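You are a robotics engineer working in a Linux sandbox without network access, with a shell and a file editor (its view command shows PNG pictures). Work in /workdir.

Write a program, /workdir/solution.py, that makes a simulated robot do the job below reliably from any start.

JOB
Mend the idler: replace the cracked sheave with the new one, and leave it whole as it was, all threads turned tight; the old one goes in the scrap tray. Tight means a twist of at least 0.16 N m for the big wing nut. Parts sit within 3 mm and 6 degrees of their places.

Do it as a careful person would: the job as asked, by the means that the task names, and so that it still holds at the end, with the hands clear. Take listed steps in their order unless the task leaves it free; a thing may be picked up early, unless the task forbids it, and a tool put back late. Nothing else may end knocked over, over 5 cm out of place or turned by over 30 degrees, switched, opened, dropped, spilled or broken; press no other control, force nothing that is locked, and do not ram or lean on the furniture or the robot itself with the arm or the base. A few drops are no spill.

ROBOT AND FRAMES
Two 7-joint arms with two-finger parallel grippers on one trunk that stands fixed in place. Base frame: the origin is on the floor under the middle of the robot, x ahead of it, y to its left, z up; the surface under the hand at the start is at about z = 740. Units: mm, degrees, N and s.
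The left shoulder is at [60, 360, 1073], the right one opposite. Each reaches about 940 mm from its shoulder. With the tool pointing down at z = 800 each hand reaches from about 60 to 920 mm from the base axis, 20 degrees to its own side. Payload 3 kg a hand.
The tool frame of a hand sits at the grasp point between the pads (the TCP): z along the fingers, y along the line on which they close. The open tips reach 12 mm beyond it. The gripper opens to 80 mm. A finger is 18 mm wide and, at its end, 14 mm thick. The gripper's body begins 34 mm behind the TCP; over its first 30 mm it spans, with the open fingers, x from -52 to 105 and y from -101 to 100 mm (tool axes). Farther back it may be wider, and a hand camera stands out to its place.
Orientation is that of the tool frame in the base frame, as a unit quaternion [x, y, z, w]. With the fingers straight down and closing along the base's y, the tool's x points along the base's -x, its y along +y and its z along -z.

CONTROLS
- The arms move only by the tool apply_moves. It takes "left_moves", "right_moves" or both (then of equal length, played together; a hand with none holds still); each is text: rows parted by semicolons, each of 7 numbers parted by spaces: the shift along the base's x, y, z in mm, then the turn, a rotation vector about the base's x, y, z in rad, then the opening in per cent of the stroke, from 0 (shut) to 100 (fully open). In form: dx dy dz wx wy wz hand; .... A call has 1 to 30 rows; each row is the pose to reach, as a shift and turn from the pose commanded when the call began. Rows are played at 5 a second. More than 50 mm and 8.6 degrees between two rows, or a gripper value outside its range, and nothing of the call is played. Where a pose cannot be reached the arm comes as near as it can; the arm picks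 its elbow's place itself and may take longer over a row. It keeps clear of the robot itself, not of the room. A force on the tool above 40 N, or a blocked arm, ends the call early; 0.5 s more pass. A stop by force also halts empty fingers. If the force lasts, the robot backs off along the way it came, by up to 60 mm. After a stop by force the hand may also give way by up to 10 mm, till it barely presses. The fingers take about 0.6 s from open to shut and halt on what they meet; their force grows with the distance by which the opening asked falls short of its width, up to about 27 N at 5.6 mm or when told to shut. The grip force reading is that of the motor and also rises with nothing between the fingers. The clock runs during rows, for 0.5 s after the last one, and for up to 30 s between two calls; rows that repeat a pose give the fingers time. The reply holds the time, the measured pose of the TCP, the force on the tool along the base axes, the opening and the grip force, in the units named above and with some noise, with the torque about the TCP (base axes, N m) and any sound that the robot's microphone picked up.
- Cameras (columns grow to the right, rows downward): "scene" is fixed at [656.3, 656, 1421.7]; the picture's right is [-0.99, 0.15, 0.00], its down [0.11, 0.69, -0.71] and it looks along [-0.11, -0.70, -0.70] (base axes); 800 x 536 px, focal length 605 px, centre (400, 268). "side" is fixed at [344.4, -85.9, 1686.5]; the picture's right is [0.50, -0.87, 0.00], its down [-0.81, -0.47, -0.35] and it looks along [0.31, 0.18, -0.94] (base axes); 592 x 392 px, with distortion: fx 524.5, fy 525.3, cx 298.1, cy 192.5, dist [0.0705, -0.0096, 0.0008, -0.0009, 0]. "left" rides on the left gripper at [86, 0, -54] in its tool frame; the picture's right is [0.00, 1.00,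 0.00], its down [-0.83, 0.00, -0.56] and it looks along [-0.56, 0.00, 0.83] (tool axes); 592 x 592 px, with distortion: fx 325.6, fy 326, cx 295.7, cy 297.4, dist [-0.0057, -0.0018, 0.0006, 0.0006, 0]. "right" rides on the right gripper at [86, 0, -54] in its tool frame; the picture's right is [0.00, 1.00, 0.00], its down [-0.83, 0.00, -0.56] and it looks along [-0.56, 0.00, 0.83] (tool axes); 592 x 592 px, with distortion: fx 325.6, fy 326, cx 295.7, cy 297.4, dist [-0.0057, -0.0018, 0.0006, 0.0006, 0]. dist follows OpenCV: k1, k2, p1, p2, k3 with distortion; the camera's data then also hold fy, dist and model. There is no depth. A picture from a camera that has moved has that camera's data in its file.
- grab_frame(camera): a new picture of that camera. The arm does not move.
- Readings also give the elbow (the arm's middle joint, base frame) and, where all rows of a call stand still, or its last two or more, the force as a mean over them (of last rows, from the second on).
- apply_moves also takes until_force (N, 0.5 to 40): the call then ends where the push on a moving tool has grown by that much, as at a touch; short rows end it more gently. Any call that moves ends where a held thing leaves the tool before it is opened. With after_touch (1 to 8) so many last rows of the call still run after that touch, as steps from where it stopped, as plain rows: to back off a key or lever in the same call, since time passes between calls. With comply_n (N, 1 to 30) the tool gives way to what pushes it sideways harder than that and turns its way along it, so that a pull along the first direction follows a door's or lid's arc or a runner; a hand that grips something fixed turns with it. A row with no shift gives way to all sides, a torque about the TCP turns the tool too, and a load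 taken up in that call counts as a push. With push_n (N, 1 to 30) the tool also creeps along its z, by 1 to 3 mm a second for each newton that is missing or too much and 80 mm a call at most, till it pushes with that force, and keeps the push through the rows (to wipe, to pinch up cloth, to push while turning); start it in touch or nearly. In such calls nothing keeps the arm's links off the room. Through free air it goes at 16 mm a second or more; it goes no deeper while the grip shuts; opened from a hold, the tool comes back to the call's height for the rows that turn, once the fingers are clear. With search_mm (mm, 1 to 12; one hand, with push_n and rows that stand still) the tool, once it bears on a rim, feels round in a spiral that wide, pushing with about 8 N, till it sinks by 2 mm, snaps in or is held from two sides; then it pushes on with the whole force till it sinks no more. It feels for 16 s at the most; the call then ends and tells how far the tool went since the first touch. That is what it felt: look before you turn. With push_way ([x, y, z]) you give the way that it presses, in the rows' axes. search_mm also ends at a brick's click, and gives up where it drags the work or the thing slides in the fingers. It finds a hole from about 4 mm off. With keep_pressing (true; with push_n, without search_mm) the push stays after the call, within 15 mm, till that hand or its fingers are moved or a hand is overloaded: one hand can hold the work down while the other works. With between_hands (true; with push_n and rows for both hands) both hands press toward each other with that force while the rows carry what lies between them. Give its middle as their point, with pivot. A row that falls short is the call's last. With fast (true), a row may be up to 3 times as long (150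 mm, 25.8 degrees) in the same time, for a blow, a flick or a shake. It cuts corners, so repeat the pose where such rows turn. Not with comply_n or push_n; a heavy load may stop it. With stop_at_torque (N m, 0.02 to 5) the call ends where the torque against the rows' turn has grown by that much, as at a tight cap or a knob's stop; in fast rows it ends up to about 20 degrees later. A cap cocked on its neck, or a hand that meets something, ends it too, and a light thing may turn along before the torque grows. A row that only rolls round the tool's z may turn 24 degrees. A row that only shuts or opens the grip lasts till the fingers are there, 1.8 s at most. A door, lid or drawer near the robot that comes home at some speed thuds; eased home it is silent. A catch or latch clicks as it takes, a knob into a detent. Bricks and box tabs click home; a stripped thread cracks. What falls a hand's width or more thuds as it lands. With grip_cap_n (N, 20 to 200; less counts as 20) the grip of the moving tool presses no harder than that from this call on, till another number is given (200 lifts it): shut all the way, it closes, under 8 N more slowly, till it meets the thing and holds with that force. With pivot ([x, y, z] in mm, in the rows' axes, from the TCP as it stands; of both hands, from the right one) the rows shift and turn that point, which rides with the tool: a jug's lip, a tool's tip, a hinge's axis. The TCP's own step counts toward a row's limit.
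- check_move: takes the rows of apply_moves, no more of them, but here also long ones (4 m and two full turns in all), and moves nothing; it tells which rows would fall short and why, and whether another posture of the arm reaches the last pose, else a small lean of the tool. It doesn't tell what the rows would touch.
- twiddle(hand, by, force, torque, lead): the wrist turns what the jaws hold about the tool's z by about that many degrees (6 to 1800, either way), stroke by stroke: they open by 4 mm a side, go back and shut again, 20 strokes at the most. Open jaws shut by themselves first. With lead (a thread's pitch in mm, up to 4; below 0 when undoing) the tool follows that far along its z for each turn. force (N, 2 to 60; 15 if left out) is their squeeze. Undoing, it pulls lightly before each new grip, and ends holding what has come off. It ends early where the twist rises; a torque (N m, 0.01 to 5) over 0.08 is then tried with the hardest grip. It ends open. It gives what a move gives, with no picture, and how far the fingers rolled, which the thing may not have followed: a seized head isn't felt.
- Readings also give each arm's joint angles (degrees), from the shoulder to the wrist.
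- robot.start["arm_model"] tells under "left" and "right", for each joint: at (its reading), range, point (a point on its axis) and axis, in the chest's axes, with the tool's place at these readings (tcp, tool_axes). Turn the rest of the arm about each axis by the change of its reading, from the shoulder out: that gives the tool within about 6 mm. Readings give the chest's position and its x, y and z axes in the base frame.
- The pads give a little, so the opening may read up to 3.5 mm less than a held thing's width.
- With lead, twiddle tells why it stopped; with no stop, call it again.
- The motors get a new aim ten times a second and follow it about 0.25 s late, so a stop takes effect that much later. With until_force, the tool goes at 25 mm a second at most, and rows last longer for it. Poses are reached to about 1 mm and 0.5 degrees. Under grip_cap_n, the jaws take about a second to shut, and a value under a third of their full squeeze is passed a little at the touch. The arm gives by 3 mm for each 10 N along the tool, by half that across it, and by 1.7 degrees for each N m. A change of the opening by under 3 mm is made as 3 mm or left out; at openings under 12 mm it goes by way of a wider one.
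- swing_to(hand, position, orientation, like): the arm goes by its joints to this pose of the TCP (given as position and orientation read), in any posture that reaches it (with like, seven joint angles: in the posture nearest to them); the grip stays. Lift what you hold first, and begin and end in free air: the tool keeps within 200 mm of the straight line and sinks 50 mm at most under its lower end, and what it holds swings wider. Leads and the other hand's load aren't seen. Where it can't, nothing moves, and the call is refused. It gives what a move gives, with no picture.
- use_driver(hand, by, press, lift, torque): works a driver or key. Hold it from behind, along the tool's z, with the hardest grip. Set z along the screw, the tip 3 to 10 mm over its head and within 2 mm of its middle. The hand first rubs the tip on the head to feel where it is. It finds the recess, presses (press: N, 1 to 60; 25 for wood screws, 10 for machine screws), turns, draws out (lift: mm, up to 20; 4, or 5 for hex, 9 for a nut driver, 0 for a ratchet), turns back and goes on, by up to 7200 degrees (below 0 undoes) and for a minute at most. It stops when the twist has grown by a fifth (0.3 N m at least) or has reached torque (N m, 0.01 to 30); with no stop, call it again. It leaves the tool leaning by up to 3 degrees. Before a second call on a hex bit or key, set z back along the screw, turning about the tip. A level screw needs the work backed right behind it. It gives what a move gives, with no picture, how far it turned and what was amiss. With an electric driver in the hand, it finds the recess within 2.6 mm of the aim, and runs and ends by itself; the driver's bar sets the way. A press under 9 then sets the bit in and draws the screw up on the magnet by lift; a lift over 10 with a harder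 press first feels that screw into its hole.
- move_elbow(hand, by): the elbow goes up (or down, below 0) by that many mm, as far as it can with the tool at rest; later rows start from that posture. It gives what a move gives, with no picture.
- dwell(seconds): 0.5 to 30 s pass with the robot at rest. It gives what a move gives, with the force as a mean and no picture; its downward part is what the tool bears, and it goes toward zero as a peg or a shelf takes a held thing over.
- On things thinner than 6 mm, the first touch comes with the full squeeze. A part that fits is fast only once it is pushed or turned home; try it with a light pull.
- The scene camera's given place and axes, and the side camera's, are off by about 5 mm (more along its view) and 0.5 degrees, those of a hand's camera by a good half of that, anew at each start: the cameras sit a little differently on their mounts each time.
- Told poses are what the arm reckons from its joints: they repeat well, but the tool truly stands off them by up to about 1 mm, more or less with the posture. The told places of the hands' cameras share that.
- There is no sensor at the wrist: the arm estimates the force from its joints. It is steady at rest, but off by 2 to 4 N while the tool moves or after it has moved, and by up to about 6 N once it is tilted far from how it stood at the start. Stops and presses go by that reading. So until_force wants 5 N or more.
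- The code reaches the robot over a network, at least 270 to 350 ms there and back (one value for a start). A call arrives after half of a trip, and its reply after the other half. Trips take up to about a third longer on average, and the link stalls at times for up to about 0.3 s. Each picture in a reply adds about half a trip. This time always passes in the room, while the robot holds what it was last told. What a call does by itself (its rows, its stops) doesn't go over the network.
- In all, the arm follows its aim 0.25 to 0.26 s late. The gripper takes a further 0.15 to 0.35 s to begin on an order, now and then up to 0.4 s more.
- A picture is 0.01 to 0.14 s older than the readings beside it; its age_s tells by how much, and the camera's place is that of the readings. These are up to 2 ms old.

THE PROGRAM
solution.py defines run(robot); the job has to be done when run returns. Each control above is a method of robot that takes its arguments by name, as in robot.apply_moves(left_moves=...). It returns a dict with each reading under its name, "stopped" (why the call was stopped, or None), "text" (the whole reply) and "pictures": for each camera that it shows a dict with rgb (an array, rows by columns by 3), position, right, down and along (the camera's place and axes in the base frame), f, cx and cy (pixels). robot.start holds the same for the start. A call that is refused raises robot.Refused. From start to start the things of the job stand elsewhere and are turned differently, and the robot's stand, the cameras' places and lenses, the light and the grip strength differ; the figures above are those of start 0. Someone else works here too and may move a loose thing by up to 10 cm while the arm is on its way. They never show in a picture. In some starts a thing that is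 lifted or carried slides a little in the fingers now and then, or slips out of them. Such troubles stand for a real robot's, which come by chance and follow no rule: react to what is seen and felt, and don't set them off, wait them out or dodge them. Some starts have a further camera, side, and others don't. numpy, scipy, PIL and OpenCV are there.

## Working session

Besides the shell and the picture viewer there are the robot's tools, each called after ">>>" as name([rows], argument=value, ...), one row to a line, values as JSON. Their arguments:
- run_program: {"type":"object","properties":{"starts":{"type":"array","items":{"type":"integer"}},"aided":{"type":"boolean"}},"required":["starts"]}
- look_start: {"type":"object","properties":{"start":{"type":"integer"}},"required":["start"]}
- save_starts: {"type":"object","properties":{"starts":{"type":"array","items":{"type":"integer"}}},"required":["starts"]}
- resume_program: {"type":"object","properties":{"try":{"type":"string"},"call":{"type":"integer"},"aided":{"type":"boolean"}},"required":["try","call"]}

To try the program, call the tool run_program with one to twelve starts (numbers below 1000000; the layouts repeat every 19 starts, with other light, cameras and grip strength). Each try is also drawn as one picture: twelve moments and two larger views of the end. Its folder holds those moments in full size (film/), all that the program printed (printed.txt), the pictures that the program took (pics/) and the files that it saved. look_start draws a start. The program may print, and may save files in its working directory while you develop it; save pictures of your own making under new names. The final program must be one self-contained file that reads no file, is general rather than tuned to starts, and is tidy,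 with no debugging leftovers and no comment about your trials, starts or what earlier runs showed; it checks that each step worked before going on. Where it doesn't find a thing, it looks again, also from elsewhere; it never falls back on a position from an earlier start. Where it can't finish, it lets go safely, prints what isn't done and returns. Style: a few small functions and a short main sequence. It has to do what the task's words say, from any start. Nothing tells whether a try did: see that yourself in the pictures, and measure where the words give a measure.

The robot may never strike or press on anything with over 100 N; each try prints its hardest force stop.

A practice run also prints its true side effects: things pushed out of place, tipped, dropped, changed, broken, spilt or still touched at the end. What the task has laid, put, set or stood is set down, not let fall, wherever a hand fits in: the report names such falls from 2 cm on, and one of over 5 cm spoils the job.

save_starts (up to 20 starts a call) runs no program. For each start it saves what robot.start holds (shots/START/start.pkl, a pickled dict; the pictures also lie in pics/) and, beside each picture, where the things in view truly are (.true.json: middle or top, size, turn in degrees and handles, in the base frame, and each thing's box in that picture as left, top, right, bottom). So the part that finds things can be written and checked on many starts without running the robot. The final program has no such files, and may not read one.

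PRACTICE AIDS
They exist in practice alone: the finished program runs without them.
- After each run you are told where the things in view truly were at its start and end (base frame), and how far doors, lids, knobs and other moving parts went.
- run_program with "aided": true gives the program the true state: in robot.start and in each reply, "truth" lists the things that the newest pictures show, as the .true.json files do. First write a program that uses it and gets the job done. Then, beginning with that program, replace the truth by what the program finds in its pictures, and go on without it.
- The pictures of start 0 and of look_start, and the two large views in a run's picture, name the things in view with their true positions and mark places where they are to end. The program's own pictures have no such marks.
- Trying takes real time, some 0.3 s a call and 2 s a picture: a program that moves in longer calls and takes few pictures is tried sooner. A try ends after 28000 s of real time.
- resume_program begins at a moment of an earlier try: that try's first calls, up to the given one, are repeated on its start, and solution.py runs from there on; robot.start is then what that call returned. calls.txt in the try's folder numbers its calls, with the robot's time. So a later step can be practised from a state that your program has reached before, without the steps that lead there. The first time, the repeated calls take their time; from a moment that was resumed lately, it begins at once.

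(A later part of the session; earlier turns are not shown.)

>>> run_program(starts=[19,20,21,22,23,24,25,26,27,28,29,30])

```text
start 19: the program ran to its end; ended at 637 s after 319 calls; force stops 0; side effects: none; picture: runs/023_start19/film.png
truly, at the start (base frame, mm): idler foot middle [635.0, -3.0, 778.0], turned -30.0 degrees; sheave middle [719.0, -180.0, 759.0], turned 37.0 degrees; idler spacer middle [616.0, 8.0, 787.0], turned -30.0 degrees; yellow cable guard middle [637.0, -5.0, 796.0], turned -30.0 degrees; big wing nut middle [616.0, 8.0, 811.0], turned -30.0 degrees; cracked sheave middle [616.0, 8.0, 773.0], turned -30.0 degrees; scrap tray top [650.0, 255.0, 744.0], turned -90.0 degrees; sheave board middle [708.0, -218.0, 748.0], turned -69.0 degrees; scrap tray middle [650.0, 255.0, 755.0], turned -90.0 degrees; idler leaflet middle [865.0, 36.0, 885.0], turned -88.0 degrees
truly, at the end (base frame, mm): idler foot middle [634.0, -3.0, 778.0], turned -30.0 degrees; sheave middle [615.0, 7.0, 773.0], turned 37.0 degrees; yellow cable guard middle [636.0, -5.0, 796.0], turned -30.0 degrees; big wing nut middle [615.0, 8.0, 811.0], turned 89.0 degrees; cracked sheave middle [648.0, 254.0, 753.0], turned -27.0 degrees; scrap tray top [650.0, 255.0, 744.0], turned -90.0 degrees; scrap tray middle [650.0, 255.0, 755.0], turned -90.0 degrees; duster middle [724.0, 629.0, 760.0], its own corners [[654.0, 543.0, 741.0], [752.0, 586.0, 741.0], [819.0, 748.0, 758.0], [701.0, 562.0, 798.0]], 27% lying open; sheave board middle [708.0, -218.0, 748.0], turned -69.0 degrees
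The idler is mended.

start 20: the program ran to its end; ended at 620 s after 327 calls; force stops 0; side effects: none; picture: runs/023_start20/film.png
truly, at the start (base frame, mm): idler foot middle [735.0, 60.0, 778.0], turned -25.0 degrees; sheave middle [741.0, -119.0, 759.0], turned -25.0 degrees; idler spacer middle [715.0, 69.0, 787.0], turned -25.0 degrees; yellow cable guard middle [738.0, 58.0, 796.0], turned -25.0 degrees; big wing nut middle [715.0, 69.0, 811.0], turned -25.0 degrees; cracked sheave middle [715.0, 69.0, 773.0], turned -25.0 degrees; scrap tray top [700.0, 305.0, 744.0], turned -90.0 degrees; sheave board middle [777.0, -108.0, 748.0], turned -93.0 degrees; scrap tray middle [700.0, 305.0, 755.0], turned -90.0 degrees
truly, at the end (base frame, mm): idler foot middle [735.0, 60.0, 778.0], turned -25.0 degrees; sheave middle [715.0, 69.0, 773.0], turned -25.0 degrees; idler spacer middle [715.0, 69.0, 787.0], turned -24.0 degrees; yellow cable guard middle [737.0, 58.0, 796.0], turned -25.0 degrees; big wing nut middle [715.0, 69.0, 811.0], turned 43.0 degrees; cracked sheave middle [699.0, 304.0, 753.0], turned -26.0 degrees; scrap tray top [700.0, 305.0, 744.0], turned -90.0 degrees; scrap tray middle [700.0, 305.0, 755.0], turned -90.0 degrees
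The idler is mended.

start 21: the program ran to its end; ended at 695 s after 358 calls; force stops 0; side effects: none; picture: runs/023_start21/film.png
truly, at the start (base frame, mm): idler foot middle [734.0, 134.0, 778.0], turned -47.0 degrees; sheave middle [721.0, -18.0, 757.0], turned 124.0 degrees; idler spacer middle [719.0, 150.0, 787.0], turned -47.0 degrees; yellow cable guard middle [736.0, 132.0, 796.0], turned -47.0 degrees; big wing nut middle [719.0, 150.0, 811.0], turned -47.0 degrees; cracked sheave middle [719.0, 150.0, 773.0], turned -47.0 degrees; scrap tray top [700.0, 355.0, 744.0], turned -90.0 degrees; sheave board middle [766.0, -75.0, 748.0], turned -89.0 degrees; scrap tray middle [700.0, 355.0, 755.0], turned -90.0 degrees; idler leaflet middle [915.0, 119.0, 885.0], turned -90.0 degrees
truly, at the end (base frame, mm): idler foot middle [733.0, 133.0, 778.0], turned -47.0 degrees; sheave middle [718.0, 149.0, 773.0], turned 175.0 degrees; yellow cable guard middle [735.0, 132.0, 796.0], turned -47.0 degrees; big wing nut middle [718.0, 149.0, 811.0], turned 55.0 degrees; cracked sheave middle [699.0, 355.0, 753.0], turned -50.0 degrees; scrap tray top [700.0, 355.0, 744.0], turned -90.0 degrees; scrap tray middle [700.0, 355.0, 755.0], turned -90.0 degrees
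fit the new sheave: stopped in row 5 (left hand): the held thing left the tool; the commanded pose is now the measured one; trying again
fit the new sheave: the new sheave slipped out; trying again
fit the new sheave: stopped in row 6 (left hand): the held thing left the tool; the commanded pose is now the measured one; trying again
fit the new sheave: the new sheave slipped out; trying again
fit the new sheave: the new sheave slipped out; trying again
The idler is mended.

start 22: the program ran to its end; ended at 616 s after 299 calls; force stops 0; side effects: none; picture: runs/023_start22/film.png
truly, at the start (base frame, mm): idler foot middle [718.0, -26.0, 778.0], turned -79.0 degrees; sheave middle [662.0, -172.0, 757.0], turned 131.0 degrees; idler spacer middle [714.0, -5.0, 787.0], turned -79.0 degrees; yellow cable guard middle [718.0, -29.0, 796.0], turned -79.0 degrees; big wing nut middle [714.0, -5.0, 811.0], turned -79.0 degrees; cracked sheave middle [714.0, -5.0, 773.0], turned -79.0 degrees; scrap tray top [700.0, 205.0, 744.0], turned -90.0 degrees; scrap tray middle [700.0, 205.0, 755.0], turned -90.0 degrees; sheave board middle [700.0, -215.0, 748.0], turned -62.0 degrees
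truly, at the end (base frame, mm): idler foot middle [717.0, -26.0, 778.0], turned -79.0 degrees; sheave middle [712.0, -4.0, 773.0], turned 109.0 degrees; yellow cable guard middle [717.0, -29.0, 796.0], turned -79.0 degrees; big wing nut middle [713.0, -5.0, 811.0], turned 85.0 degrees; cracked sheave middle [699.0, 205.0, 753.0], turned -59.0 degrees; scrap tray top [700.0, 205.0, 744.0], turned -90.0 degrees; sheave board middle [700.0, -215.0, 748.0], turned -62.0 degrees; scrap tray middle [700.0, 205.0, 755.0], turned -90.0 degrees; duster middle [774.0, 579.0, 760.0], its own corners [[704.0, 493.0, 741.0], [802.0, 536.0, 741.0], [869.0, 698.0, 758.0], [751.0, 512.0, 798.0]], 27% lying open
The idler is mended.

start 23: the program ran to its end; ended at 627 s after 303 calls; force stops 0; side effects: none; picture: runs/023_start23/film.png
truly, at the start (base frame, mm): idler foot middle [662.0, -127.0, 778.0], turned -100.0 degrees; sheave middle [734.0, -337.0, 758.0], turned 137.0 degrees; idler spacer middle [666.0, -105.0, 787.0], turned -100.0 degrees; yellow cable guard middle [662.0, -130.0, 796.0], turned -100.0 degrees; big wing nut middle [666.0, -105.0, 811.0], turned -100.0 degrees; cracked sheave middle [666.0, -105.0, 773.0], turned -100.0 degrees; scrap tray top [700.0, 155.0, 744.0], turned -90.0 degrees; scrap tray middle [700.0, 155.0, 755.0], turned -90.0 degrees; sheave board middle [679.0, -298.0, 748.0], turned -70.0 degrees
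truly, at the end (base frame, mm): idler foot middle [662.0, -126.0, 778.0], turned -99.0 degrees; sheave middle [665.0, -104.0, 773.0], turned 131.0 degrees; yellow cable guard middle [661.0, -130.0, 796.0], turned -99.0 degrees; big wing nut middle [665.0, -105.0, 811.0], turned 84.0 degrees; cracked sheave middle [700.0, 154.0, 753.0], turned -120.0 degrees; scrap tray top [700.0, 155.0, 744.0], turned -90.0 degrees; sheave board middle [679.0, -298.0, 748.0], turned -70.0 degrees; duster middle [774.0, 529.0, 760.0], its own corners [[704.0, 443.0, 741.0], [802.0, 486.0, 741.0], [869.0, 648.0, 758.0], [751.0, 462.0, 798.0]], 27% lying open
fit the new sheave: the new sheave is not where it was; trying again
The idler is mended.

start 24: the program ran to its end; ended at 664 s after 306 calls; force stops 0; side effects: none; picture: runs/023_start24/film.png
truly, at the start (base frame, mm): idler foot middle [714.0, -15.0, 778.0], turned -116.0 degrees; sheave middle [679.0, -205.0, 759.0], turned 81.0 degrees; idler spacer middle [723.0, 5.0, 787.0], turned -116.0 degrees; yellow cable guard middle [712.0, -18.0, 796.0], turned -116.0 degrees; big wing nut middle [723.0, 5.0, 811.0], turned -116.0 degrees; cracked sheave middle [723.0, 5.0, 773.0], turned -116.0 degrees; scrap tray top [650.0, 255.0, 744.0], turned -90.0 degrees; scrap tray middle [650.0, 255.0, 755.0], turned -90.0 degrees; sheave board middle [709.0, -189.0, 748.0], turned -69.0 degrees; idler leaflet middle [874.0, 29.0, 885.0], turned -91.0 degrees
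truly, at the end (base frame, mm): idler foot middle [711.0, -13.0, 778.0], turned -115.0 degrees; sheave middle [721.0, 7.0, 773.0], turned 82.0 degrees; yellow cable guard middle [711.0, -16.0, 796.0], turned -114.0 degrees; big wing nut middle [721.0, 7.0, 811.0], turned -136.0 degrees; cracked sheave middle [649.0, 255.0, 753.0], turned -115.0 degrees; scrap tray top [650.0, 255.0, 744.0], turned -90.0 degrees; scrap tray middle [650.0, 255.0, 755.0], turned -90.0 degrees; sheave board middle [709.0, -189.0, 748.0], turned -69.0 degrees
fit the spacer: the spacer is not where it was; trying again
The idler is mended.

start 25: the program ran to its end; ended at 714 s after 337 calls; force stops 0; side effects: none; picture: runs/023_start25/film.png
truly, at the start (base frame, mm): idler foot middle [681.0, -16.0, 778.0], turned -119.0 degrees; sheave middle [615.0, -168.0, 749.0], turned -35.0 degrees; idler spacer middle [692.0, 3.0, 787.0], turned -119.0 degrees; yellow cable guard middle [680.0, -18.0, 796.0], turned -119.0 degrees; big wing nut middle [692.0, 3.0, 811.0], turned -119.0 degrees; cracked sheave middle [692.0, 3.0, 773.0], turned -119.0 degrees; scrap tray top [650.0, 255.0, 744.0], turned -90.0 degrees; sheave board middle [704.0, -184.0, 748.0], turned -71.0 degrees; scrap tray middle [650.0, 255.0, 755.0], turned -90.0 degrees; idler leaflet middle [862.0, -9.0, 885.0], turned -88.0 degrees
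truly, at the end (base frame, mm): idler foot middle [681.0, -16.0, 778.0], turned -119.0 degrees; sheave middle [692.0, 4.0, 773.0], turned -35.0 degrees; yellow cable guard middle [680.0, -19.0, 796.0], turned -119.0 degrees; big wing nut middle [692.0, 4.0, 811.0], turned -127.0 degrees; cracked sheave middle [651.0, 255.0, 753.0], turned -119.0 degrees; scrap tray top [650.0, 255.0, 744.0], turned -90.0 degrees; scrap tray middle [650.0, 255.0, 755.0], turned -90.0 degrees; sheave board middle [704.0, -184.0, 748.0], turned -71.0 degrees
The idler is mended.

start 26: the program ran to its end; ended at 699 s after 346 calls; force stops 0; side effects: none; picture: runs/023_start26/film.png
truly, at the start (base frame, mm): idler foot middle [582.0, -34.0, 778.0], turned -102.0 degrees; sheave middle [670.0, -166.0, 759.0], turned 23.0 degrees; idler spacer middle [586.0, -13.0, 787.0], turned -102.0 degrees; yellow cable guard middle [581.0, -37.0, 796.0], turned -102.0 degrees; big wing nut middle [586.0, -13.0, 811.0], turned -102.0 degrees; cracked sheave middle [586.0, -13.0, 773.0], turned -102.0 degrees; scrap tray top [598.0, 231.0, 744.0], turned -92.0 degrees; scrap tray middle [598.0, 231.0, 755.0], turned -92.0 degrees; sheave board middle [702.0, -190.0, 748.0], turned -80.0 degrees; idler leaflet middle [871.0, 14.0, 885.0], turned -90.0 degrees
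truly, at the end (base frame, mm): idler foot middle [582.0, -34.0, 778.0], turned -102.0 degrees; sheave middle [587.0, -13.0, 773.0], turned 33.0 degrees; idler spacer middle [587.0, -13.0, 787.0], turned -112.0 degrees; yellow cable guard middle [582.0, -38.0, 796.0], turned -102.0 degrees; big wing nut middle [587.0, -13.0, 811.0], turned 92.0 degrees; cracked sheave middle [597.0, 232.0, 753.0], turned -112.0 degrees; scrap tray top [598.0, 231.0, 744.0], turned -92.0 degrees; scrap tray middle [598.0, 231.0, 755.0], turned -92.0 degrees; duster middle [724.0, 579.0, 760.0], its own corners [[654.0, 493.0, 741.0], [752.0, 536.0, 741.0], [819.0, 698.0, 758.0], [701.0, 512.0, 798.0]], 27% lying open; sheave board middle [702.0, -190.0, 748.0], turned -80.0 degrees
The idler is mended.

start 27: the program ran to its end; ended at 621 s after 302 calls; force stops 0; side effects: none; picture: runs/023_start27/film.png
truly, at the start (base frame, mm): idler foot middle [666.0, 36.0, 778.0], turned -102.0 degrees; sheave middle [713.0, -141.0, 759.0], turned -16.0 degrees; yellow cable guard middle [665.0, 33.0, 796.0], turned -102.0 degrees; big wing nut middle [670.0, 57.0, 811.0], turned -102.0 degrees; cracked sheave middle [670.0, 57.0, 773.0], turned -102.0 degrees; scrap tray top [700.0, 305.0, 744.0], turned -90.0 degrees; sheave board middle [669.0, -127.0, 748.0], turned -79.0 degrees; scrap tray middle [700.0, 305.0, 755.0], turned -90.0 degrees; idler leaflet middle [916.0, 43.0, 885.0], turned -87.0 degrees
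truly, at the end (base frame, mm): idler foot middle [665.0, 36.0, 778.0], turned -101.0 degrees; sheave middle [670.0, 58.0, 773.0], turned 5.0 degrees; yellow cable guard middle [665.0, 34.0, 796.0], turned -101.0 degrees; big wing nut middle [669.0, 58.0, 811.0], turned 48.0 degrees; cracked sheave middle [700.0, 305.0, 753.0], turned -121.0 degrees; scrap tray top [700.0, 305.0, 744.0], turned -90.0 degrees; scrap tray middle [700.0, 305.0, 755.0], turned -90.0 degrees
The idler is mended.

start 28: the program ran to its end; ended at 618 s after 293 calls; force stops 0; side effects: none; picture: runs/023_start28/film.png
truly, at the start (base frame, mm): idler foot middle [638.0, 85.0, 778.0], turned -50.0 degrees; sheave middle [713.0, -101.0, 757.0], turned 64.0 degrees; idler spacer middle [624.0, 102.0, 787.0], turned -50.0 degrees; yellow cable guard middle [640.0, 83.0, 796.0], turned -50.0 degrees; big wing nut middle [624.0, 102.0, 811.0], turned -50.0 degrees; cracked sheave middle [624.0, 102.0, 773.0], turned -50.0 degrees; scrap tray top [700.0, 355.0, 744.0], turned -90.0 degrees; sheave board middle [769.0, -113.0, 748.0], turned -92.0 degrees; scrap tray middle [700.0, 355.0, 755.0], turned -90.0 degrees
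truly, at the end (base frame, mm): idler foot middle [638.0, 85.0, 778.0], turned -51.0 degrees; sheave middle [624.0, 102.0, 773.0], turned 62.0 degrees; yellow cable guard middle [640.0, 83.0, 796.0], turned -51.0 degrees; big wing nut middle [624.0, 102.0, 811.0], turned 44.0 degrees; cracked sheave middle [699.0, 355.0, 753.0], turned -50.0 degrees; scrap tray top [700.0, 355.0, 744.0], turned -90.0 degrees; scrap tray middle [700.0, 355.0, 755.0], turned -90.0 degrees
The idler is mended.

start 29: the program ran to its end; ended at 664 s after 335 calls; force stops 1, the hardest at 40 N; side effects: none; picture: runs/023_start29/film.png
truly, at the start (base frame, mm): idler foot middle [749.0, 75.0, 778.0], turned -127.0 degrees; sheave middle [691.0, -136.0, 759.0], turned -124.0 degrees; idler spacer middle [762.0, 93.0, 787.0], turned -127.0 degrees; yellow cable guard middle [747.0, 73.0, 796.0], turned -127.0 degrees; big wing nut middle [762.0, 93.0, 811.0], turned -127.0 degrees; cracked sheave middle [762.0, 93.0, 773.0], turned -127.0 degrees; scrap tray top [700.0, 305.0, 744.0], turned -90.0 degrees; sheave board middle [680.0, -178.0, 748.0], turned -53.0 degrees; scrap tray middle [700.0, 305.0, 755.0], turned -90.0 degrees; idler leaflet middle [916.0, 71.0, 885.0], turned -89.0 degrees
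truly, at the end (base frame, mm): idler foot middle [749.0, 75.0, 778.0], turned -126.0 degrees; sheave middle [762.0, 92.0, 773.0], turned -127.0 degrees; yellow cable guard middle [748.0, 73.0, 796.0], turned -126.0 degrees; big wing nut middle [762.0, 93.0, 811.0], turned -126.0 degrees; cracked sheave middle [699.0, 305.0, 753.0], turned -127.0 degrees; scrap tray top [700.0, 305.0, 744.0], turned -90.0 degrees; scrap tray middle [700.0, 305.0, 755.0], turned -90.0 degrees; sheave board middle [680.0, -178.0, 748.0], turned -53.0 degrees
The idler is mended.

start 30: the program ran to its end; ended at 638 s after 322 calls; force stops 0; side effects: none; picture: runs/023_start30/film.png
truly, at the start (base frame, mm): idler foot middle [591.0, -40.0, 778.0], turned -128.0 degrees; sheave middle [663.0, -181.0, 749.0], turned 63.0 degrees; idler spacer middle [605.0, -23.0, 787.0], turned -128.0 degrees; yellow cable guard middle [589.0, -43.0, 796.0], turned -128.0 degrees; big wing nut middle [605.0, -23.0, 811.0], turned -128.0 degrees; cracked sheave middle [605.0, -23.0, 773.0], turned -128.0 degrees; scrap tray top [700.0, 205.0, 744.0], turned -90.0 degrees; sheave board middle [705.0, -260.0, 748.0], turned -88.0 degrees; scrap tray middle [700.0, 205.0, 755.0], turned -90.0 degrees; idler leaflet middle [909.0, -100.0, 885.0], turned -92.0 degrees
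truly, at the end (base frame, mm): idler foot middle [590.0, -40.0, 778.0], turned -128.0 degrees; sheave middle [604.0, -23.0, 773.0], turned 93.0 degrees; yellow cable guard middle [589.0, -43.0, 796.0], turned -128.0 degrees; big wing nut middle [604.0, -23.0, 811.0], turned -85.0 degrees; cracked sheave middle [699.0, 204.0, 753.0], turned -128.0 degrees; scrap tray top [700.0, 205.0, 744.0], turned -90.0 degrees; sheave board middle [707.0, -259.0, 748.0], turned -90.0 degrees; scrap tray middle [700.0, 205.0, 755.0], turned -90.0 degrees; duster middle [774.0, 579.0, 760.0], its own corners [[704.0, 493.0, 741.0], [802.0, 536.0, 741.0], [869.0, 698.0, 758.0], [751.0, 512.0, 798.0]], 27% lying open
The idler is mended.
```

```bash
cd /workdir; cp solution.py /tmp/sol_023.py; for k in 19 20 21 22 23 24 25 26 27 28 29 30; do f=runs/023_start$k/log.txt; echo "== $k: $(awk '/== tighten/{p=1} /== check/{p=0} p' $f | grep '^  go' | grep -o 'Mz [-0-9.]*' | cut -d' ' -f2 | tail -16 | tr '\n' ' ')"; done; echo; grep -n -B3 -A3 'force\b.*N\|above 40\|blocked' runs/023_start29/log.txt | cut -c1-330 | head -60
```

```text
== 19: 0.32 0.31 0.34 0.27 0.31 0.25 0.29 0.31 0.29 0.24 0.3 0.34 0.37 -0.12 0.01 -0.04 
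== 20: 0.29 0.3 0.24 0.23 0.36 0.3 0.33 0.25 0.19 0.18 0.25 0.26 0.5 0.05 0.04 0.09 
== 21: 0.22 0.19 0.22 0.14 0.13 0.15 0.24 0.25 0.31 0.25 0.3 0.33 0.39 0.03 0.15 0.0 
== 22: -0.04 0.04 -0.14 0.01 -0.1 -0.03 -0.03 -0.04 0.04 -0.05 0.29 0.29 0.34 -0.06 0.0 -0.02 
== 23: 0.08 0.09 0.15 0.12 0.09 0.2 0.08 0.11 0.17 0.15 0.11 0.06 0.43 -0.05 0.11 0.18 
== 24: -0.02 -0.05 0.09 0.02 -0.04 0.09 0.07 0.02 0.24 0.05 -0.1 0.32 -0.18 -0.04 0.05 -0.16 
== 25: 0.03 0.01 -0.08 -0.09 -0.04 -0.07 0.07 0.05 -0.15 0.07 0.19 0.23 -0.06 0.07 0.02 -0.03 
== 26: 0.12 0.13 0.12 0.12 0.11 0.15 0.16 0.13 0.11 0.07 0.1 0.14 0.27 -0.05 -0.06 -0.06 
== 27: 0.06 0.16 0.12 0.06 -0.04 0.01 -0.04 -0.01 0.03 0.08 0.07 -0.1 0.27 -0.03 -0.03 0.01 
== 28: -0.05 0.02 0.05 0.0 -0.1 -0.04 -0.07 0.07 0.01 0.11 0.12 0.38 0.52 -0.13 0.01 -0.07 
== 29: -0.04 -0.09 -0.04 -0.08 -0.01 0.0 0.07 0.06 0.08 0.1 0.17 0.14 0.21 0.01 0.08 -0.1 
== 30: -0.01 -0.02 0.0 -0.05 0.02 0.03 0.04 0.08 0.16 0.13 0.09 0.13 0.18 -0.05 0.07 0.0 

144-  go l t235 [761.6 92.3 862.0 y0.0 t-0.1,0.1] -> [762.2 92.9 861.9 y0.1 t0.2,0.2] w 21.0 E [ 350  288 1205] F [0.7, 1.1, -0.3] Mz -0.14  
145-set down spacer [594.0 44.0 754.0 y-0.0 t0.0,0.0] intrusion -6.0
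146-  go l t238 [594.0 44.0 779.0 y-0.0 t0.0,0.0] -> [594.3 44.8 778.9 y0.0 t0.1,0.2] w 20.3 E [ 310  274 1263] F [0.4, 0.6, 1.0] Mz -0.01  
147:  go l t240 [594.0 44.0 751.0 y-0.0 t0.0,0.0] -> [594.3 44.3 756.2 y0.1 t0.2,0.2] w 20.3 E [ 319  270 1250] F [-0.2, 0.7, 1.7] Mz -0.09 {'until_force': 6} stopped in row 7 (left hand): the force on the tool passed its limit at 40 N (the readings are from after the stop); the commanded pose is now the measured one stops so fa
148-  go l t243 [594.3 44.3 862.0 y0.1 t0.2,0.2] -> [594.1 44.4 861.9 y0.1 t0.2,0.2] w 39.5 E [ 276  287 1307] F [0.8, -0.2, -0.6] Mz 0.02   stops so far: 1, the hardest at 40 N
149-== scrap the cracked sheave
150-  go l t245 [725.6 265.0 890.0 y-0.0 t-0.0,-0.0] -> [726.0 265.5 890.5 y0.0 t0.3,0.3] w 39.5 E [ 306  362 1288] F [-0.2, 0.3, 0.4] Mz 0.04   stops so far: 1, the hardest at 40 N
--
164-  pic 29 l [761.7 93.3 830.7 y-0.0 t-0.8,-0.0]
165-pick cracked sheave 0.66 [761.9 92.4 764.2 y-126.4 t-0.6,0.2] 
166-  go l t261 [761.5 92.6 809.2 y-0.0 t-0.6,0.2] -> [762.2 92.8 809.8 y-0.0 t-0.2,0.3] w 71.4 E [ 359  284 1179] F [1.2, 1.2, 0.1] Mz -0.06   stops so far: 1, the hardest at 40 N
167:  go l t263 [761.7 92.5 785.2 y-0.0 t-0.6,0.2] -> [762.6 92.9 785.6 y-0.0 t-0.2,0.3] w 71.4 E [ 362  282 1164] F [1.8, 0.4, 0.4] Mz -0.12 {'until_force': 8}  stops so far: 1, the hardest at 40 N
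168-  go l t265 [761.7 92.5 785.2 y-0.0 t-0.6,0.2] -> [762.6 93.0 785.8 y-0.0 t-0.2,0.3] w 52.1 E [ 362  282 1164] F [1.8, 0.5, 0.3] Mz -0.13   stops so far: 1, the hardest at 40 N
169-  go l t267 [761.7 92.5 862.0 y-0.0 t-0.6,0.2] -> [761.7 93.2 862.6 y-0.0 t-0.2,0.3] w 52.1 E [ 348  287 1207] F [0.6, 1.5, -0.2] Mz -0.03   stops so far: 1, the hardest at 40 N
170-  go l t270 [724.9 304.3 862.0 y0.0 t0.0,-0.0] -> [724.8 303.5 862.0 y-0.0 t0.3,-0.1] w 52.1 E [ 312  377 1279] F [1.3, 1.1, 0.2] Mz -0.17   stops so far: 1, the hardest at 40 N
--
172-tray 0.82
173-set down cracked sheave [699.5 304.4 765.0 y0.0 t0.0,0.0] intrusion -3.0
174-  go l t273 [699.5 304.4 790.0 y0.0 t0.0,0.0] -> [700.5 306.0 790.2 y-0.0 t-0.2,0.0] w 52.1 E [ 326  378 1260] F [0.4, 0.8, -0.1] Mz -0.02   stops so far: 1, the hardest at 40 N
175:  go l t275 [699.5 304.4 762.0 y0.0 t0.0,0.0] -> [699.9 305.7 765.9 y-0.0 t-0.2,0.1] w 52.1 E [ 336  377 1245] F [0.4, 1.5, -0.1] Mz -0.1 {'until_force': 6} stopped in row 7 (left hand): the force on the tool changed by as much as was asked; the commanded pose now lies on the row's line, as far along as the tool got stops so
176-  go l t277 [699.9 305.7 862.0 y-0.0 t-0.2,0.1] -> [699.5 306.7 861.1 y-0.0 t-0.2,0.1] w 70.0 E [ 298  377 1296] F [0.9, 0.7, 0.4] Mz 0.07   stops so far: 1, the hardest at 40 N
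177-== scrap the cracked sheave
178-  go l t279 [724.9 264.3 890.0 y0.0 t-0.0,0.0] -> [725.2 265.2 889.1 y-0.0 t0.3,0.0] w 70.0 E [ 305  360 1288] F [1.0, 1.2, -0.2] Mz -0.11   stops so far: 1, the hardest at 40 N
--
202-  pic 39 r [689.8 -137.4 817.9 y-0.0 t-0.1,-0.5]
203-pick new sheave 0.88 [690.0 -136.2 751.1 y-0.0 t-0.2,-0.6] 
204-  go r t307 [689.8 -136.6 796.1 y-0.0 t-0.2,-0.6] -> [691.5 -136.5 796.1 y0.0 t-0.1,-0.5] w 71.0 E [ 330 -302 1245] F [0.7, -0.1, 2.2] Mz 0.03   stops so far: 1, the hardest at 40 N
205:  go r t309 [689.9 -136.4 772.1 y-0.0 t-0.2,-0.6] -> [691.2 -136.5 771.7 y0.0 t-0.1,-0.5] w 71.0 E [ 338 -298 1232] F [1.2, 0.0, 1.6] Mz 0.0 {'until_force': 8}  stops so far: 1, the hardest at 40 N
206-  go r t311 [689.9 -136.4 772.1 y-0.0 t-0.2,-0.6] -> [691.2 -136.2 771.0 y0.0 t-0.1,-0.5] w 52.5 E [ 338 -298 1232] F [1.3, 0.1, 1.5] Mz 0.0   stops so far: 1, the hardest at 40 N
207-  go r t313 [689.9 -136.4 862.0 y-0.0 t-0.2,-0.6] -> [691.1 -137.0 861.2 y0.1 t-0.2,-0.6] w 52.5 E [ 309 -312 1279] F [1.5, 0.3, 0.0] Mz -0.08   stops so far: 1, the hardest at 40 N
208-set down new sheave [570.0 208.0 761.0 y-0.0 t-0.0,-0.0] intrusion -13.0
209-  go r t316 [570.0 208.0 786.0 y-0.0 t-0.0,-0.0] -> [571.4 208.1 786.1 y0.0 t-0.1,-0.1] w 52.1 E [ 293 -144 1149] F [0.9, 0.3, 1.1] Mz 0.03   stops so far: 1, the hardest at 40 N
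210:  go r t319 [570.0 208.0 758.0 y-0.0 t-0.0,-0.0] -> [571.9 208.6 761.0 y0.0 t-0.1,-0.1] w 52.1 E [ 294 -139 1131] F [0.1, 0.4, 1.5] Mz 0.06 {'until_force': 6} stopped in row 7 (right hand): the force on the tool changed by as much as was asked; the commanded pose now lies on the row's line, as far along as the tool got stops
211-  go r t321 [571.9 208.6 862.0 y0.0 t-0.1,-0.1] -> [571.3 207.8 861.6 y-0.0 t-0.0,-0.1] w 70.0 E [ 283 -154 1189] F [0.6, -0.9, 0.4] Mz -0.04   stops so far: 1, the hardest at 40 N
212-== fit the new sheave
213-  go r t326 [480.0 -430.0 1040.0 y-0.0 t0.0,0.0] -> [479.2 -430.7 1040.0 y0.2 t-0.0,0.1] w 80.1 E [  33 -368 1398] F [1.4, -0.4, 2.1] Mz 0.01   stops so far: 1, the hardest at 40 N
--
221-  pic 42 l [572.2 207.3 805.0 y0.0 t-0.0,-0.0]
222-pick new sheave 0.89 [571.0 208.2 740.0 y-0.0 t0.0,0.0] 
223-  go l t338 [571.0 208.2 785.0 y0.0 t-0.0,-0.0] -> [571.3 208.5 785.4 y0.1 t0.1,0.0] w 71.0 E [ 282  335 1312] F [0.2, 0.4, 1.3] Mz 0.13   stops so far: 1, the hardest at 40 N
224:  go l t340 [571.0 208.2 761.0 y0.0 t-0.0,-0.0] -> [571.3 209.1 762.0 y0.1 t0.1,0.0] w 71.0 E [ 295  336 1297] F [1.4, 0.0, 1.3] Mz -0.13 {'until_force': 8}  stops so far: 1, the hardest at 40 N
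225-  go l t342 [571.0 208.2 761.0 y0.0 t-0.0,-0.0] -> [571.3 209.2 762.1 y0.1 t-0.0,-0.0] w 52.1 E [ 295  336 1297] F [1.3, 0.1, 1.3] Mz -0.14   stops so far: 1, the hardest at 40 N
226-  go l t344 [571.0 208.2 862.0 y0.0 t-0.0,-0.0] -> [571.3 208.8 862.7 y0.1 t0.1,0.0] w 52.1 E [ 233  343 1348] F [1.2, 1.1, 0.0] Mz -0.02   stops so far: 1, the hardest at 40 N
227-  go l t347 [787.1 92.4 862.0 y0.0 t-0.0,-0.0] -> [786.9 92.3 862.2 y0.1 t0.1,0.0] w 52.1 E [ 359  278 1173] F [0.1, 2.2, -0.5] Mz 0.05   stops so far: 1, the hardest at 40 N
--
232-  pic 44 l [762.0 93.1 843.8 y0.1 t0.5,-0.1]
233-in hand new sheave 0.66 [-0.3 0.2 -21.3 y-0.1 t-0.7,0.1] | free 0.66 [-0.2 0.2 -21.4 y-0.1 t-0.8,0.1] | was [-0.4 0.2 -21.3 y-0.1 t-0.5,0.1] 
234-  go l t350 [762.0 92.4 843.3 y-0.0 t0.7,-0.1] -> [763.1 91.8 842.5 y0.1 t0.6,-0.1] w 52.1 E [ 353  281 1192] F [1.7, 0.4, 0.7] Mz -0.03   stops so far: 1, the hardest at 40 N
235:  go l t354 [762.0 92.4 783.3 y-0.0 t0.7,-0.1] -> [762.7 92.5 786.0 y0.1 t0.5,-0.1] w 52.1 E [ 363  278 1162] F [1.5, 1.9, 2.3] Mz -0.08 {'until_force': 6} stopped in row 15 (left hand): the force on the tool changed by as much as was asked; the commanded pose now lies on the row's line, as far along as the tool got stops so
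236-  go l t356 [762.7 92.5 862.0 y0.1 t0.5,-0.1] -> [763.0 92.6 861.2 y0.1 t0.5,-0.1] w 71.0 E [ 348  283 1203] F [1.1, 1.1, -0.3] Mz -0.17   stops so far: 1, the hardest at 40 N
237-== fit the new sheave
238-  go l t357 [765.2 38.6 890.0 y-0.0 t-0.0,-0.0] -> [765.6 39.6 889.7 y-0.3 t0.5,-0.2] w 71.0 E [ 349  255 1183] F [-0.3, 1.1, 0.4] Mz 0.02   stops so far: 1, the hardest at 40 N
--
253-  pic 49 l [593.8 43.1 799.1 y-0.3 t-0.0,-0.1]
254-pick spacer 0.83 [593.7 43.9 740.0 y0.0 t0.0,0.0] 
255-  go l t373 [593.7 43.9 778.0 y0.0 t0.0,-0.0] -> [594.0 43.9 778.8 y0.3 t0.1,-0.1] w 39.2 E [ 306  265 1265] F [0.7, 0.6, 0.6] Mz -0.08   stops so far: 1, the hardest at 40 N
256:  go l t375 [593.7 43.9 754.0 y0.0 t0.0,-0.0] -> [594.4 45.0 754.9 y0.2 t0.0,-0.1] w 39.2 E [ 315  261 1251] F [0.4, 0.1, 2.2] Mz 0.01 {'until_force': 8}  stops so far: 1, the hardest at 40 N
257-  go l t376 [593.7 43.9 754.0 y0.0 t0.0,-0.0] -> [594.4 45.0 754.9 y0.2 t0.0,-0.1] w 20.6 E [ 315  261 1251] F [0.5, 0.1, 2.3] Mz 0.0   stops so far: 1, the hardest at 40 N
258-  go l t378 [593.7 43.9 862.0 y0.0 t0.0,-0.0] -> [593.8 44.7 862.4 y0.2 t0.1,-0.1] w 20.6 E [ 272  279 1308] F [0.5, 0.9, 0.1] Mz -0.16   stops so far: 1, the hardest at 40 N
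259-  go l t381 [786.8 92.3 862.0 y0.0 t0.0,-0.0] -> [787.1 92.6 862.1 y0.3 t0.1,0.0] w 20.3 E [ 359  277 1173] F [-0.1, 0.0, -0.4] Mz 0.0   stops so far: 1, the hardest at 40 N
```

```bash
cd /workdir; awk '/== fit the new/{p=1} /== fit the spacer/{p=0} p' runs/023_start21/log.txt | grep -v '^  pic' | cut -c1-260 | sed 's/-> \[[^]]*\]//' | head -120
```

```text
== fit the new sheave
  go l t287 [560.0 230.0 1040.0 y-0.0 t0.0,0.0]  w 80.0 E [ 120  336 1392] F [-1.1, 1.1, 0.7] Mz -0.07  
  go l t290 [480.0 430.0 1040.0 y-0.0 t0.0,0.0]  w 80.0 E [  37  340 1398] F [1.2, 0.5, -1.7] Mz 0.08  
  go r t292 [560.0 -230.0 1040.0 y-0.0 t0.0,0.0]  w 80.0 E [ 120 -338 1393] F [0.2, -0.4, -0.3] Mz -0.19  
  hint new sheave 0.53 [726.9 -15.1 740.0 y-0.0 t0.0,0.0]
  go r t295 [480.0 -430.0 1040.0 y-0.0 t0.0,0.0]  w 80.0 E [  36 -350 1399] F [0.8, 0.6, -1.0] Mz -0.09  
  go l t299 [724.5 -38.8 890.0 y-0.0 t0.0,0.0]  w 80.0 E [ 338  230 1184] F [0.7, 0.2, -0.3] Mz 0.08  
  go l t300 [751.9 24.9 890.0 y-0.0 t-0.0,0.0]  w 80.0 E [ 346  259 1193] F [1.9, 1.1, -2.1] Mz -0.02  
find new sheave 0.92 [720.7 -20.8 749.0 y-0.1 t-0.7,18.2]  
grip new sheave [720.5 -14.2 767.8 y0.0 t-0.7,18.2] intrusion -3.7
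  go l t305 [719.9 -0.2 810.5 y0.0 t-0.7,18.2]  w 71.0 E [ 358  298 1187] F [2.4, 1.1, -2.3] Mz -0.05  
pick new sheave 0.91 [721.2 -20.7 747.8 y-0.1 t-0.7,18.2] 
  go l t306 [720.7 -6.7 790.6 y0.0 t-0.7,18.2]  w 71.0 E [ 363  290 1172] F [1.6, 0.0, -0.9] Mz -0.18  
  go l t308 [720.9 -14.2 767.8 y0.0 t-0.7,18.2]  w 71.0 E [ 365  282 1156] F [1.5, -0.7, -1.8] Mz -0.07 {'until_force': 8} 
  go l t310 [720.9 -14.2 767.8 y0.0 t-0.7,18.2]  w 52.6 E [ 365  282 1156] F [1.4, -0.7, -1.7] Mz -0.07  
  go l t312 [720.9 -14.2 862.0 y0.0 t-0.7,18.2]  w 42.8 E [ 348  291 1210] F [2.7, 0.5, -2.6] Mz -0.1  stopped in row 5 (left hand): the held thing left the tool; the commanded pose is now the measured one heard: thud
SETBACK stopped in row 5 (left hand): the held thing left the tool; the commanded pose is now the measured one
== fit the new sheave
  go l t314 [721.3 -14.5 862.0 y0.2 t-1.0,17.8]  w 0.0 E [ 348  291 1210] F [2.5, 0.8, -2.4] Mz -0.11  
SETBACK the new sheave slipped out
== fit the new sheave
  go l t315 [721.3 -14.5 862.0 y0.2 t-1.0,17.8]  w 40.0 E [ 348  291 1210] F [2.5, 0.7, -2.4] Mz -0.11  
  go l t317 [723.4 -40.7 890.0 y0.0 t-0.0,0.0]  w 40.0 E [ 338  231 1185] F [0.2, 0.6, 0.1] Mz -0.15  
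  go l t319 [746.3 25.5 890.0 y-0.0 t0.0,-0.0]  w 40.0 E [ 343  258 1201] F [1.8, 1.7, 0.9] Mz 0.01  
find new sheave 0.34 [736.7 -10.0 775.3 y-179.7 t0.5,-85.6]DOWN  
find new sheave 0.24 [602.0 -74.0 739.7 y0.0 t0.2,1.9]  leaning
  go l t328 [560.0 230.0 1040.0 y-0.0 t0.0,0.0]  w 80.0 E [ 122  337 1392] F [0.8, 0.5, -1.5] Mz 0.0  
  go l t330 [480.0 430.0 1040.0 y-0.0 t0.0,0.0]  w 80.0 E [  36  343 1397] F [2.4, 0.5, -0.5] Mz 0.06  
  go r t333 [560.0 -230.0 1040.0 y-0.0 t0.0,0.0]  w 80.0 E [ 120 -337 1392] F [0.6, -0.2, -0.8] Mz 0.08  
  hint new sheave 0.75 [601.4 -74.6 740.0 y-0.0 t0.0,0.0]
  go r t336 [480.0 -430.0 1040.0 y-0.0 t0.0,0.0]  w 80.0 E [  35 -351 1398] F [1.3, -0.7, -0.4] Mz -0.05  
  go l t340 [626.4 -114.6 890.0 y-0.0 t0.0,0.0]  w 80.0 E [ 308  214 1228] F [-0.1, 0.6, -0.7] Mz -0.13  
  go l t342 [626.4 -34.6 890.0 y-0.0 t-0.0,-0.0]  w 80.0 E [ 299  263 1271] F [0.6, 1.3, -0.5] Mz -0.03  
find new sheave 0.93 [602.0 -73.8 740.7 y0.0 t-0.3,-0.1]  
grip new sheave [602.0 -73.8 761.0 y0.0 t0.0,0.0] intrusion -13.0
  go l t346 [602.0 -73.8 806.0 y0.0 t0.0,0.0]  w 71.0 E [ 317  230 1228] F [0.5, 1.7, -0.7] Mz 0.09  
pick new sheave 0.91 [602.2 -73.7 740.0 y-0.1 t0.0,0.0] 
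  go l t348 [602.2 -73.7 785.0 y0.0 t-0.0,0.0]  w 71.0 E [ 320  225 1215] F [0.1, 0.7, -1.6] Mz -0.07  
  go l t351 [602.2 -73.7 761.0 y0.0 t-0.0,0.0]  w 71.0 E [ 326  221 1201] F [1.5, 1.0, -0.3] Mz -0.11 {'until_force': 8} 
  go l t353 [602.2 -73.7 761.0 y0.0 t-0.0,0.0]  w 52.0 E [ 326  221 1201] F [1.5, 1.0, -0.4] Mz -0.11  
  go l t355 [602.2 -73.7 862.0 y0.0 t-0.0,0.0]  w 40.5 E [ 302  240 1255] F [1.0, 1.7, -1.0] Mz -0.18  stopped in row 6 (left hand): the held thing left the tool; the commanded pose is now the measured one heard: thud
SETBACK stopped in row 6 (left hand): the held thing left the tool; the commanded pose is now the measured one
== fit the new sheave
  go l t356 [602.1 -73.6 862.0 y-0.2 t-0.1,-0.3]  w 0.0 E [ 302  240 1255] F [1.0, 1.7, -1.0] Mz -0.18  
SETBACK the new sheave slipped out
== fit the new sheave
  go l t358 [602.1 -73.6 862.0 y-0.2 t-0.1,-0.3]  w 40.0 E [ 304  240 1255] F [0.8, 1.5, -0.6] Mz -0.11  
  go l t359 [627.1 -113.6 890.0 y0.0 t-0.0,0.0]  w 40.0 E [ 310  217 1227] F [0.8, 3.1, 0.1] Mz -0.02  
  go l t361 [627.1 -33.6 890.0 y0.0 t-0.0,-0.0]  w 40.0 E [ 300  261 1271] F [1.7, -0.4, -0.8] Mz 0.04  
find new sheave 0.93 [603.0 -71.1 740.8 y-0.0 t-0.7,0.3]  
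grip new sheave [603.0 -71.1 761.0 y0.0 t0.0,0.0] intrusion -13.0
  go l t365 [603.0 -71.1 806.0 y0.0 t0.0,0.0]  w 71.0 E [ 316  229 1228] F [1.4, 2.3, 0.7] Mz -0.01  
pick new sheave 0.91 [603.1 -70.7 740.0 y-0.1 t0.0,0.0] 
  go l t366 [603.1 -70.7 785.0 y0.0 t-0.0,-0.0]  w 71.0 E [ 321  226 1217] F [1.7, 1.7, 0.3] Mz -0.04  
  go l t368 [603.1 -70.7 761.0 y0.0 t-0.0,-0.0]  w 71.0 E [ 328  225 1201] F [1.8, 2.1, -0.6] Mz 0.06 {'until_force': 8} 
  go l t370 [603.1 -70.7 761.0 y0.0 t-0.0,-0.0]  w 52.9 E [ 328  225 1201] F [1.6, 2.1, -0.5] Mz 0.05  
  go l t372 [603.1 -70.7 862.0 y0.0 t-0.0,-0.0]  w 0.0 E [ 314  235 1237] F [0.0, 1.2, -2.3] Mz -0.08  stopped in row 4 (left hand): the held thing left the tool; the commanded pose is now the measured one
SETBACK the new sheave slipped out
== fit the new sheave
  go l t374 [603.6 -70.4 862.0 y-0.0 t-0.2,0.3]  w 40.0 E [ 303  242 1257] F [0.9, 1.0, -2.0] Mz 0.07  
  go l t375 [628.6 -110.4 890.0 y-0.0 t0.0,0.0]  w 40.0 E [ 310  218 1228] F [-0.8, 1.8, -1.4] Mz -0.08  
  go l t377 [628.6 -30.4 890.0 y-0.0 t-0.0,-0.0]  w 40.0 E [ 300  261 1271] F [1.0, 1.6, -1.5] Mz -0.04  
find new sheave 0.93 [599.9 -61.6 741.3 y-0.0 t-0.2,0.2]  
grip new sheave [599.9 -61.6 761.0 y0.0 t0.0,0.0] intrusion -11.1
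  go l t382 [599.9 -61.6 806.0 y0.0 t0.0,0.0]  w 71.0 E [ 316  239 1236] F [0.1, 1.4, 0.5] Mz 0.02  
pick new sheave 0.91 [600.4 -61.4 740.0 y-0.0 t0.0,0.0] 
  go l t384 [600.4 -61.4 785.0 y0.0 t0.0,0.0]  w 71.0 E [ 321  233 1222] F [1.6, 2.6, 0.2] Mz 0.07  
  go l t386 [600.4 -61.4 761.0 y0.0 t0.0,0.0]  w 71.0 E [ 327  228 1207] F [2.4, 1.3, 0.4] Mz 0.04 {'until_force': 8} 
  go l t388 [600.4 -61.4 761.0 y0.0 t0.0,0.0]  w 52.8 E [ 327  228 1207] F [2.1, 1.1, -0.3] Mz 0.07  
  go l t390 [600.4 -61.4 862.0 y0.0 t0.0,0.0]  w 52.8 E [ 300  244 1262] F [-0.1, -0.2, -1.7] Mz -0.03  
  go l t392 [744.0 150.4 862.0 y0.0 t0.0,0.0]  w 52.8 E [ 338  325 1239] F [1.8, -0.6, -0.4] Mz 0.05  
idler 0.57 [718.7 150.6 740.0 y-47.0 t0.0,0.0] 
in hand new sheave 0.64 [0.5 -0.0 -20.5 y-0.0 t-1.0,0.3] | free 0.64 [0.5 -0.1 -20.5 y-0.0 t-1.2,0.4] | was [0.0 0.0 -21.0 y-0.0 t-0.0,-0.0] 
  go l t394 [718.5 150.6 842.5 y-0.0 t1.0,-0.3]  w 52.8 E [ 333  327 1249] F [2.6, 1.2, -2.0] Mz 0.02  
in hand new sheave 0.68 [0.2 -0.1 -20.3 y-0.0 t-0.9,0.4] | free 0.67 [-0.1 -0.1 -20.1 y-0.0 t-0.6,0.5] | was [0.5 -0.0 -20.5 y-0.0 t-1.0,0.3] 
  go l t396 [718.8 150.6 842.3 y-0.0 t0.9,-0.4]  w 52.8 E [ 333  325 1249] F [2.7, 0.9, -1.9] Mz 0.01  
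  go l t400 [718.8 150.6 782.3 y-0.0 t0.9,-0.4]  w 52.5 E [ 350  320 1218] F [1.9, -1.1, 0.9] Mz 0.06 {'until_force': 6} stopped in row 15 (left hand): the force on the tool changed by as much as was asked; the commanded p
  go l t402 [719.2 150.4 862.0 y-0.0 t0.7,-0.5]  w 70.5 E [ 326  324 1259] F [1.1, -0.3, 0.2] Mz 0.02  
== fit the new sheave
  go l t403 [758.7 94.5 890.0 y-0.0 t0.0,-0.0]  w 70.5 E [ 344  294 1220] F [1.8, 1.5, -0.8] Mz 0.02  
  go l t405 [758.7 174.5 890.0 y0.0 t0.0,0.0]  w 70.5 E [ 333  330 1248] F [0.8, 2.0, 0.0] Mz 0.0  
find idler 0.71 [719.2 150.3 739.8 y-47.0 t0.0,0.0]  
idler 0.71 [719.1 150.3 740.0 y-47.0 t0.0,0.0] 
on stud new sheave 0.81 [-0.0 -0.1 24.0 y0.0 t-0.3,-0.9]
```

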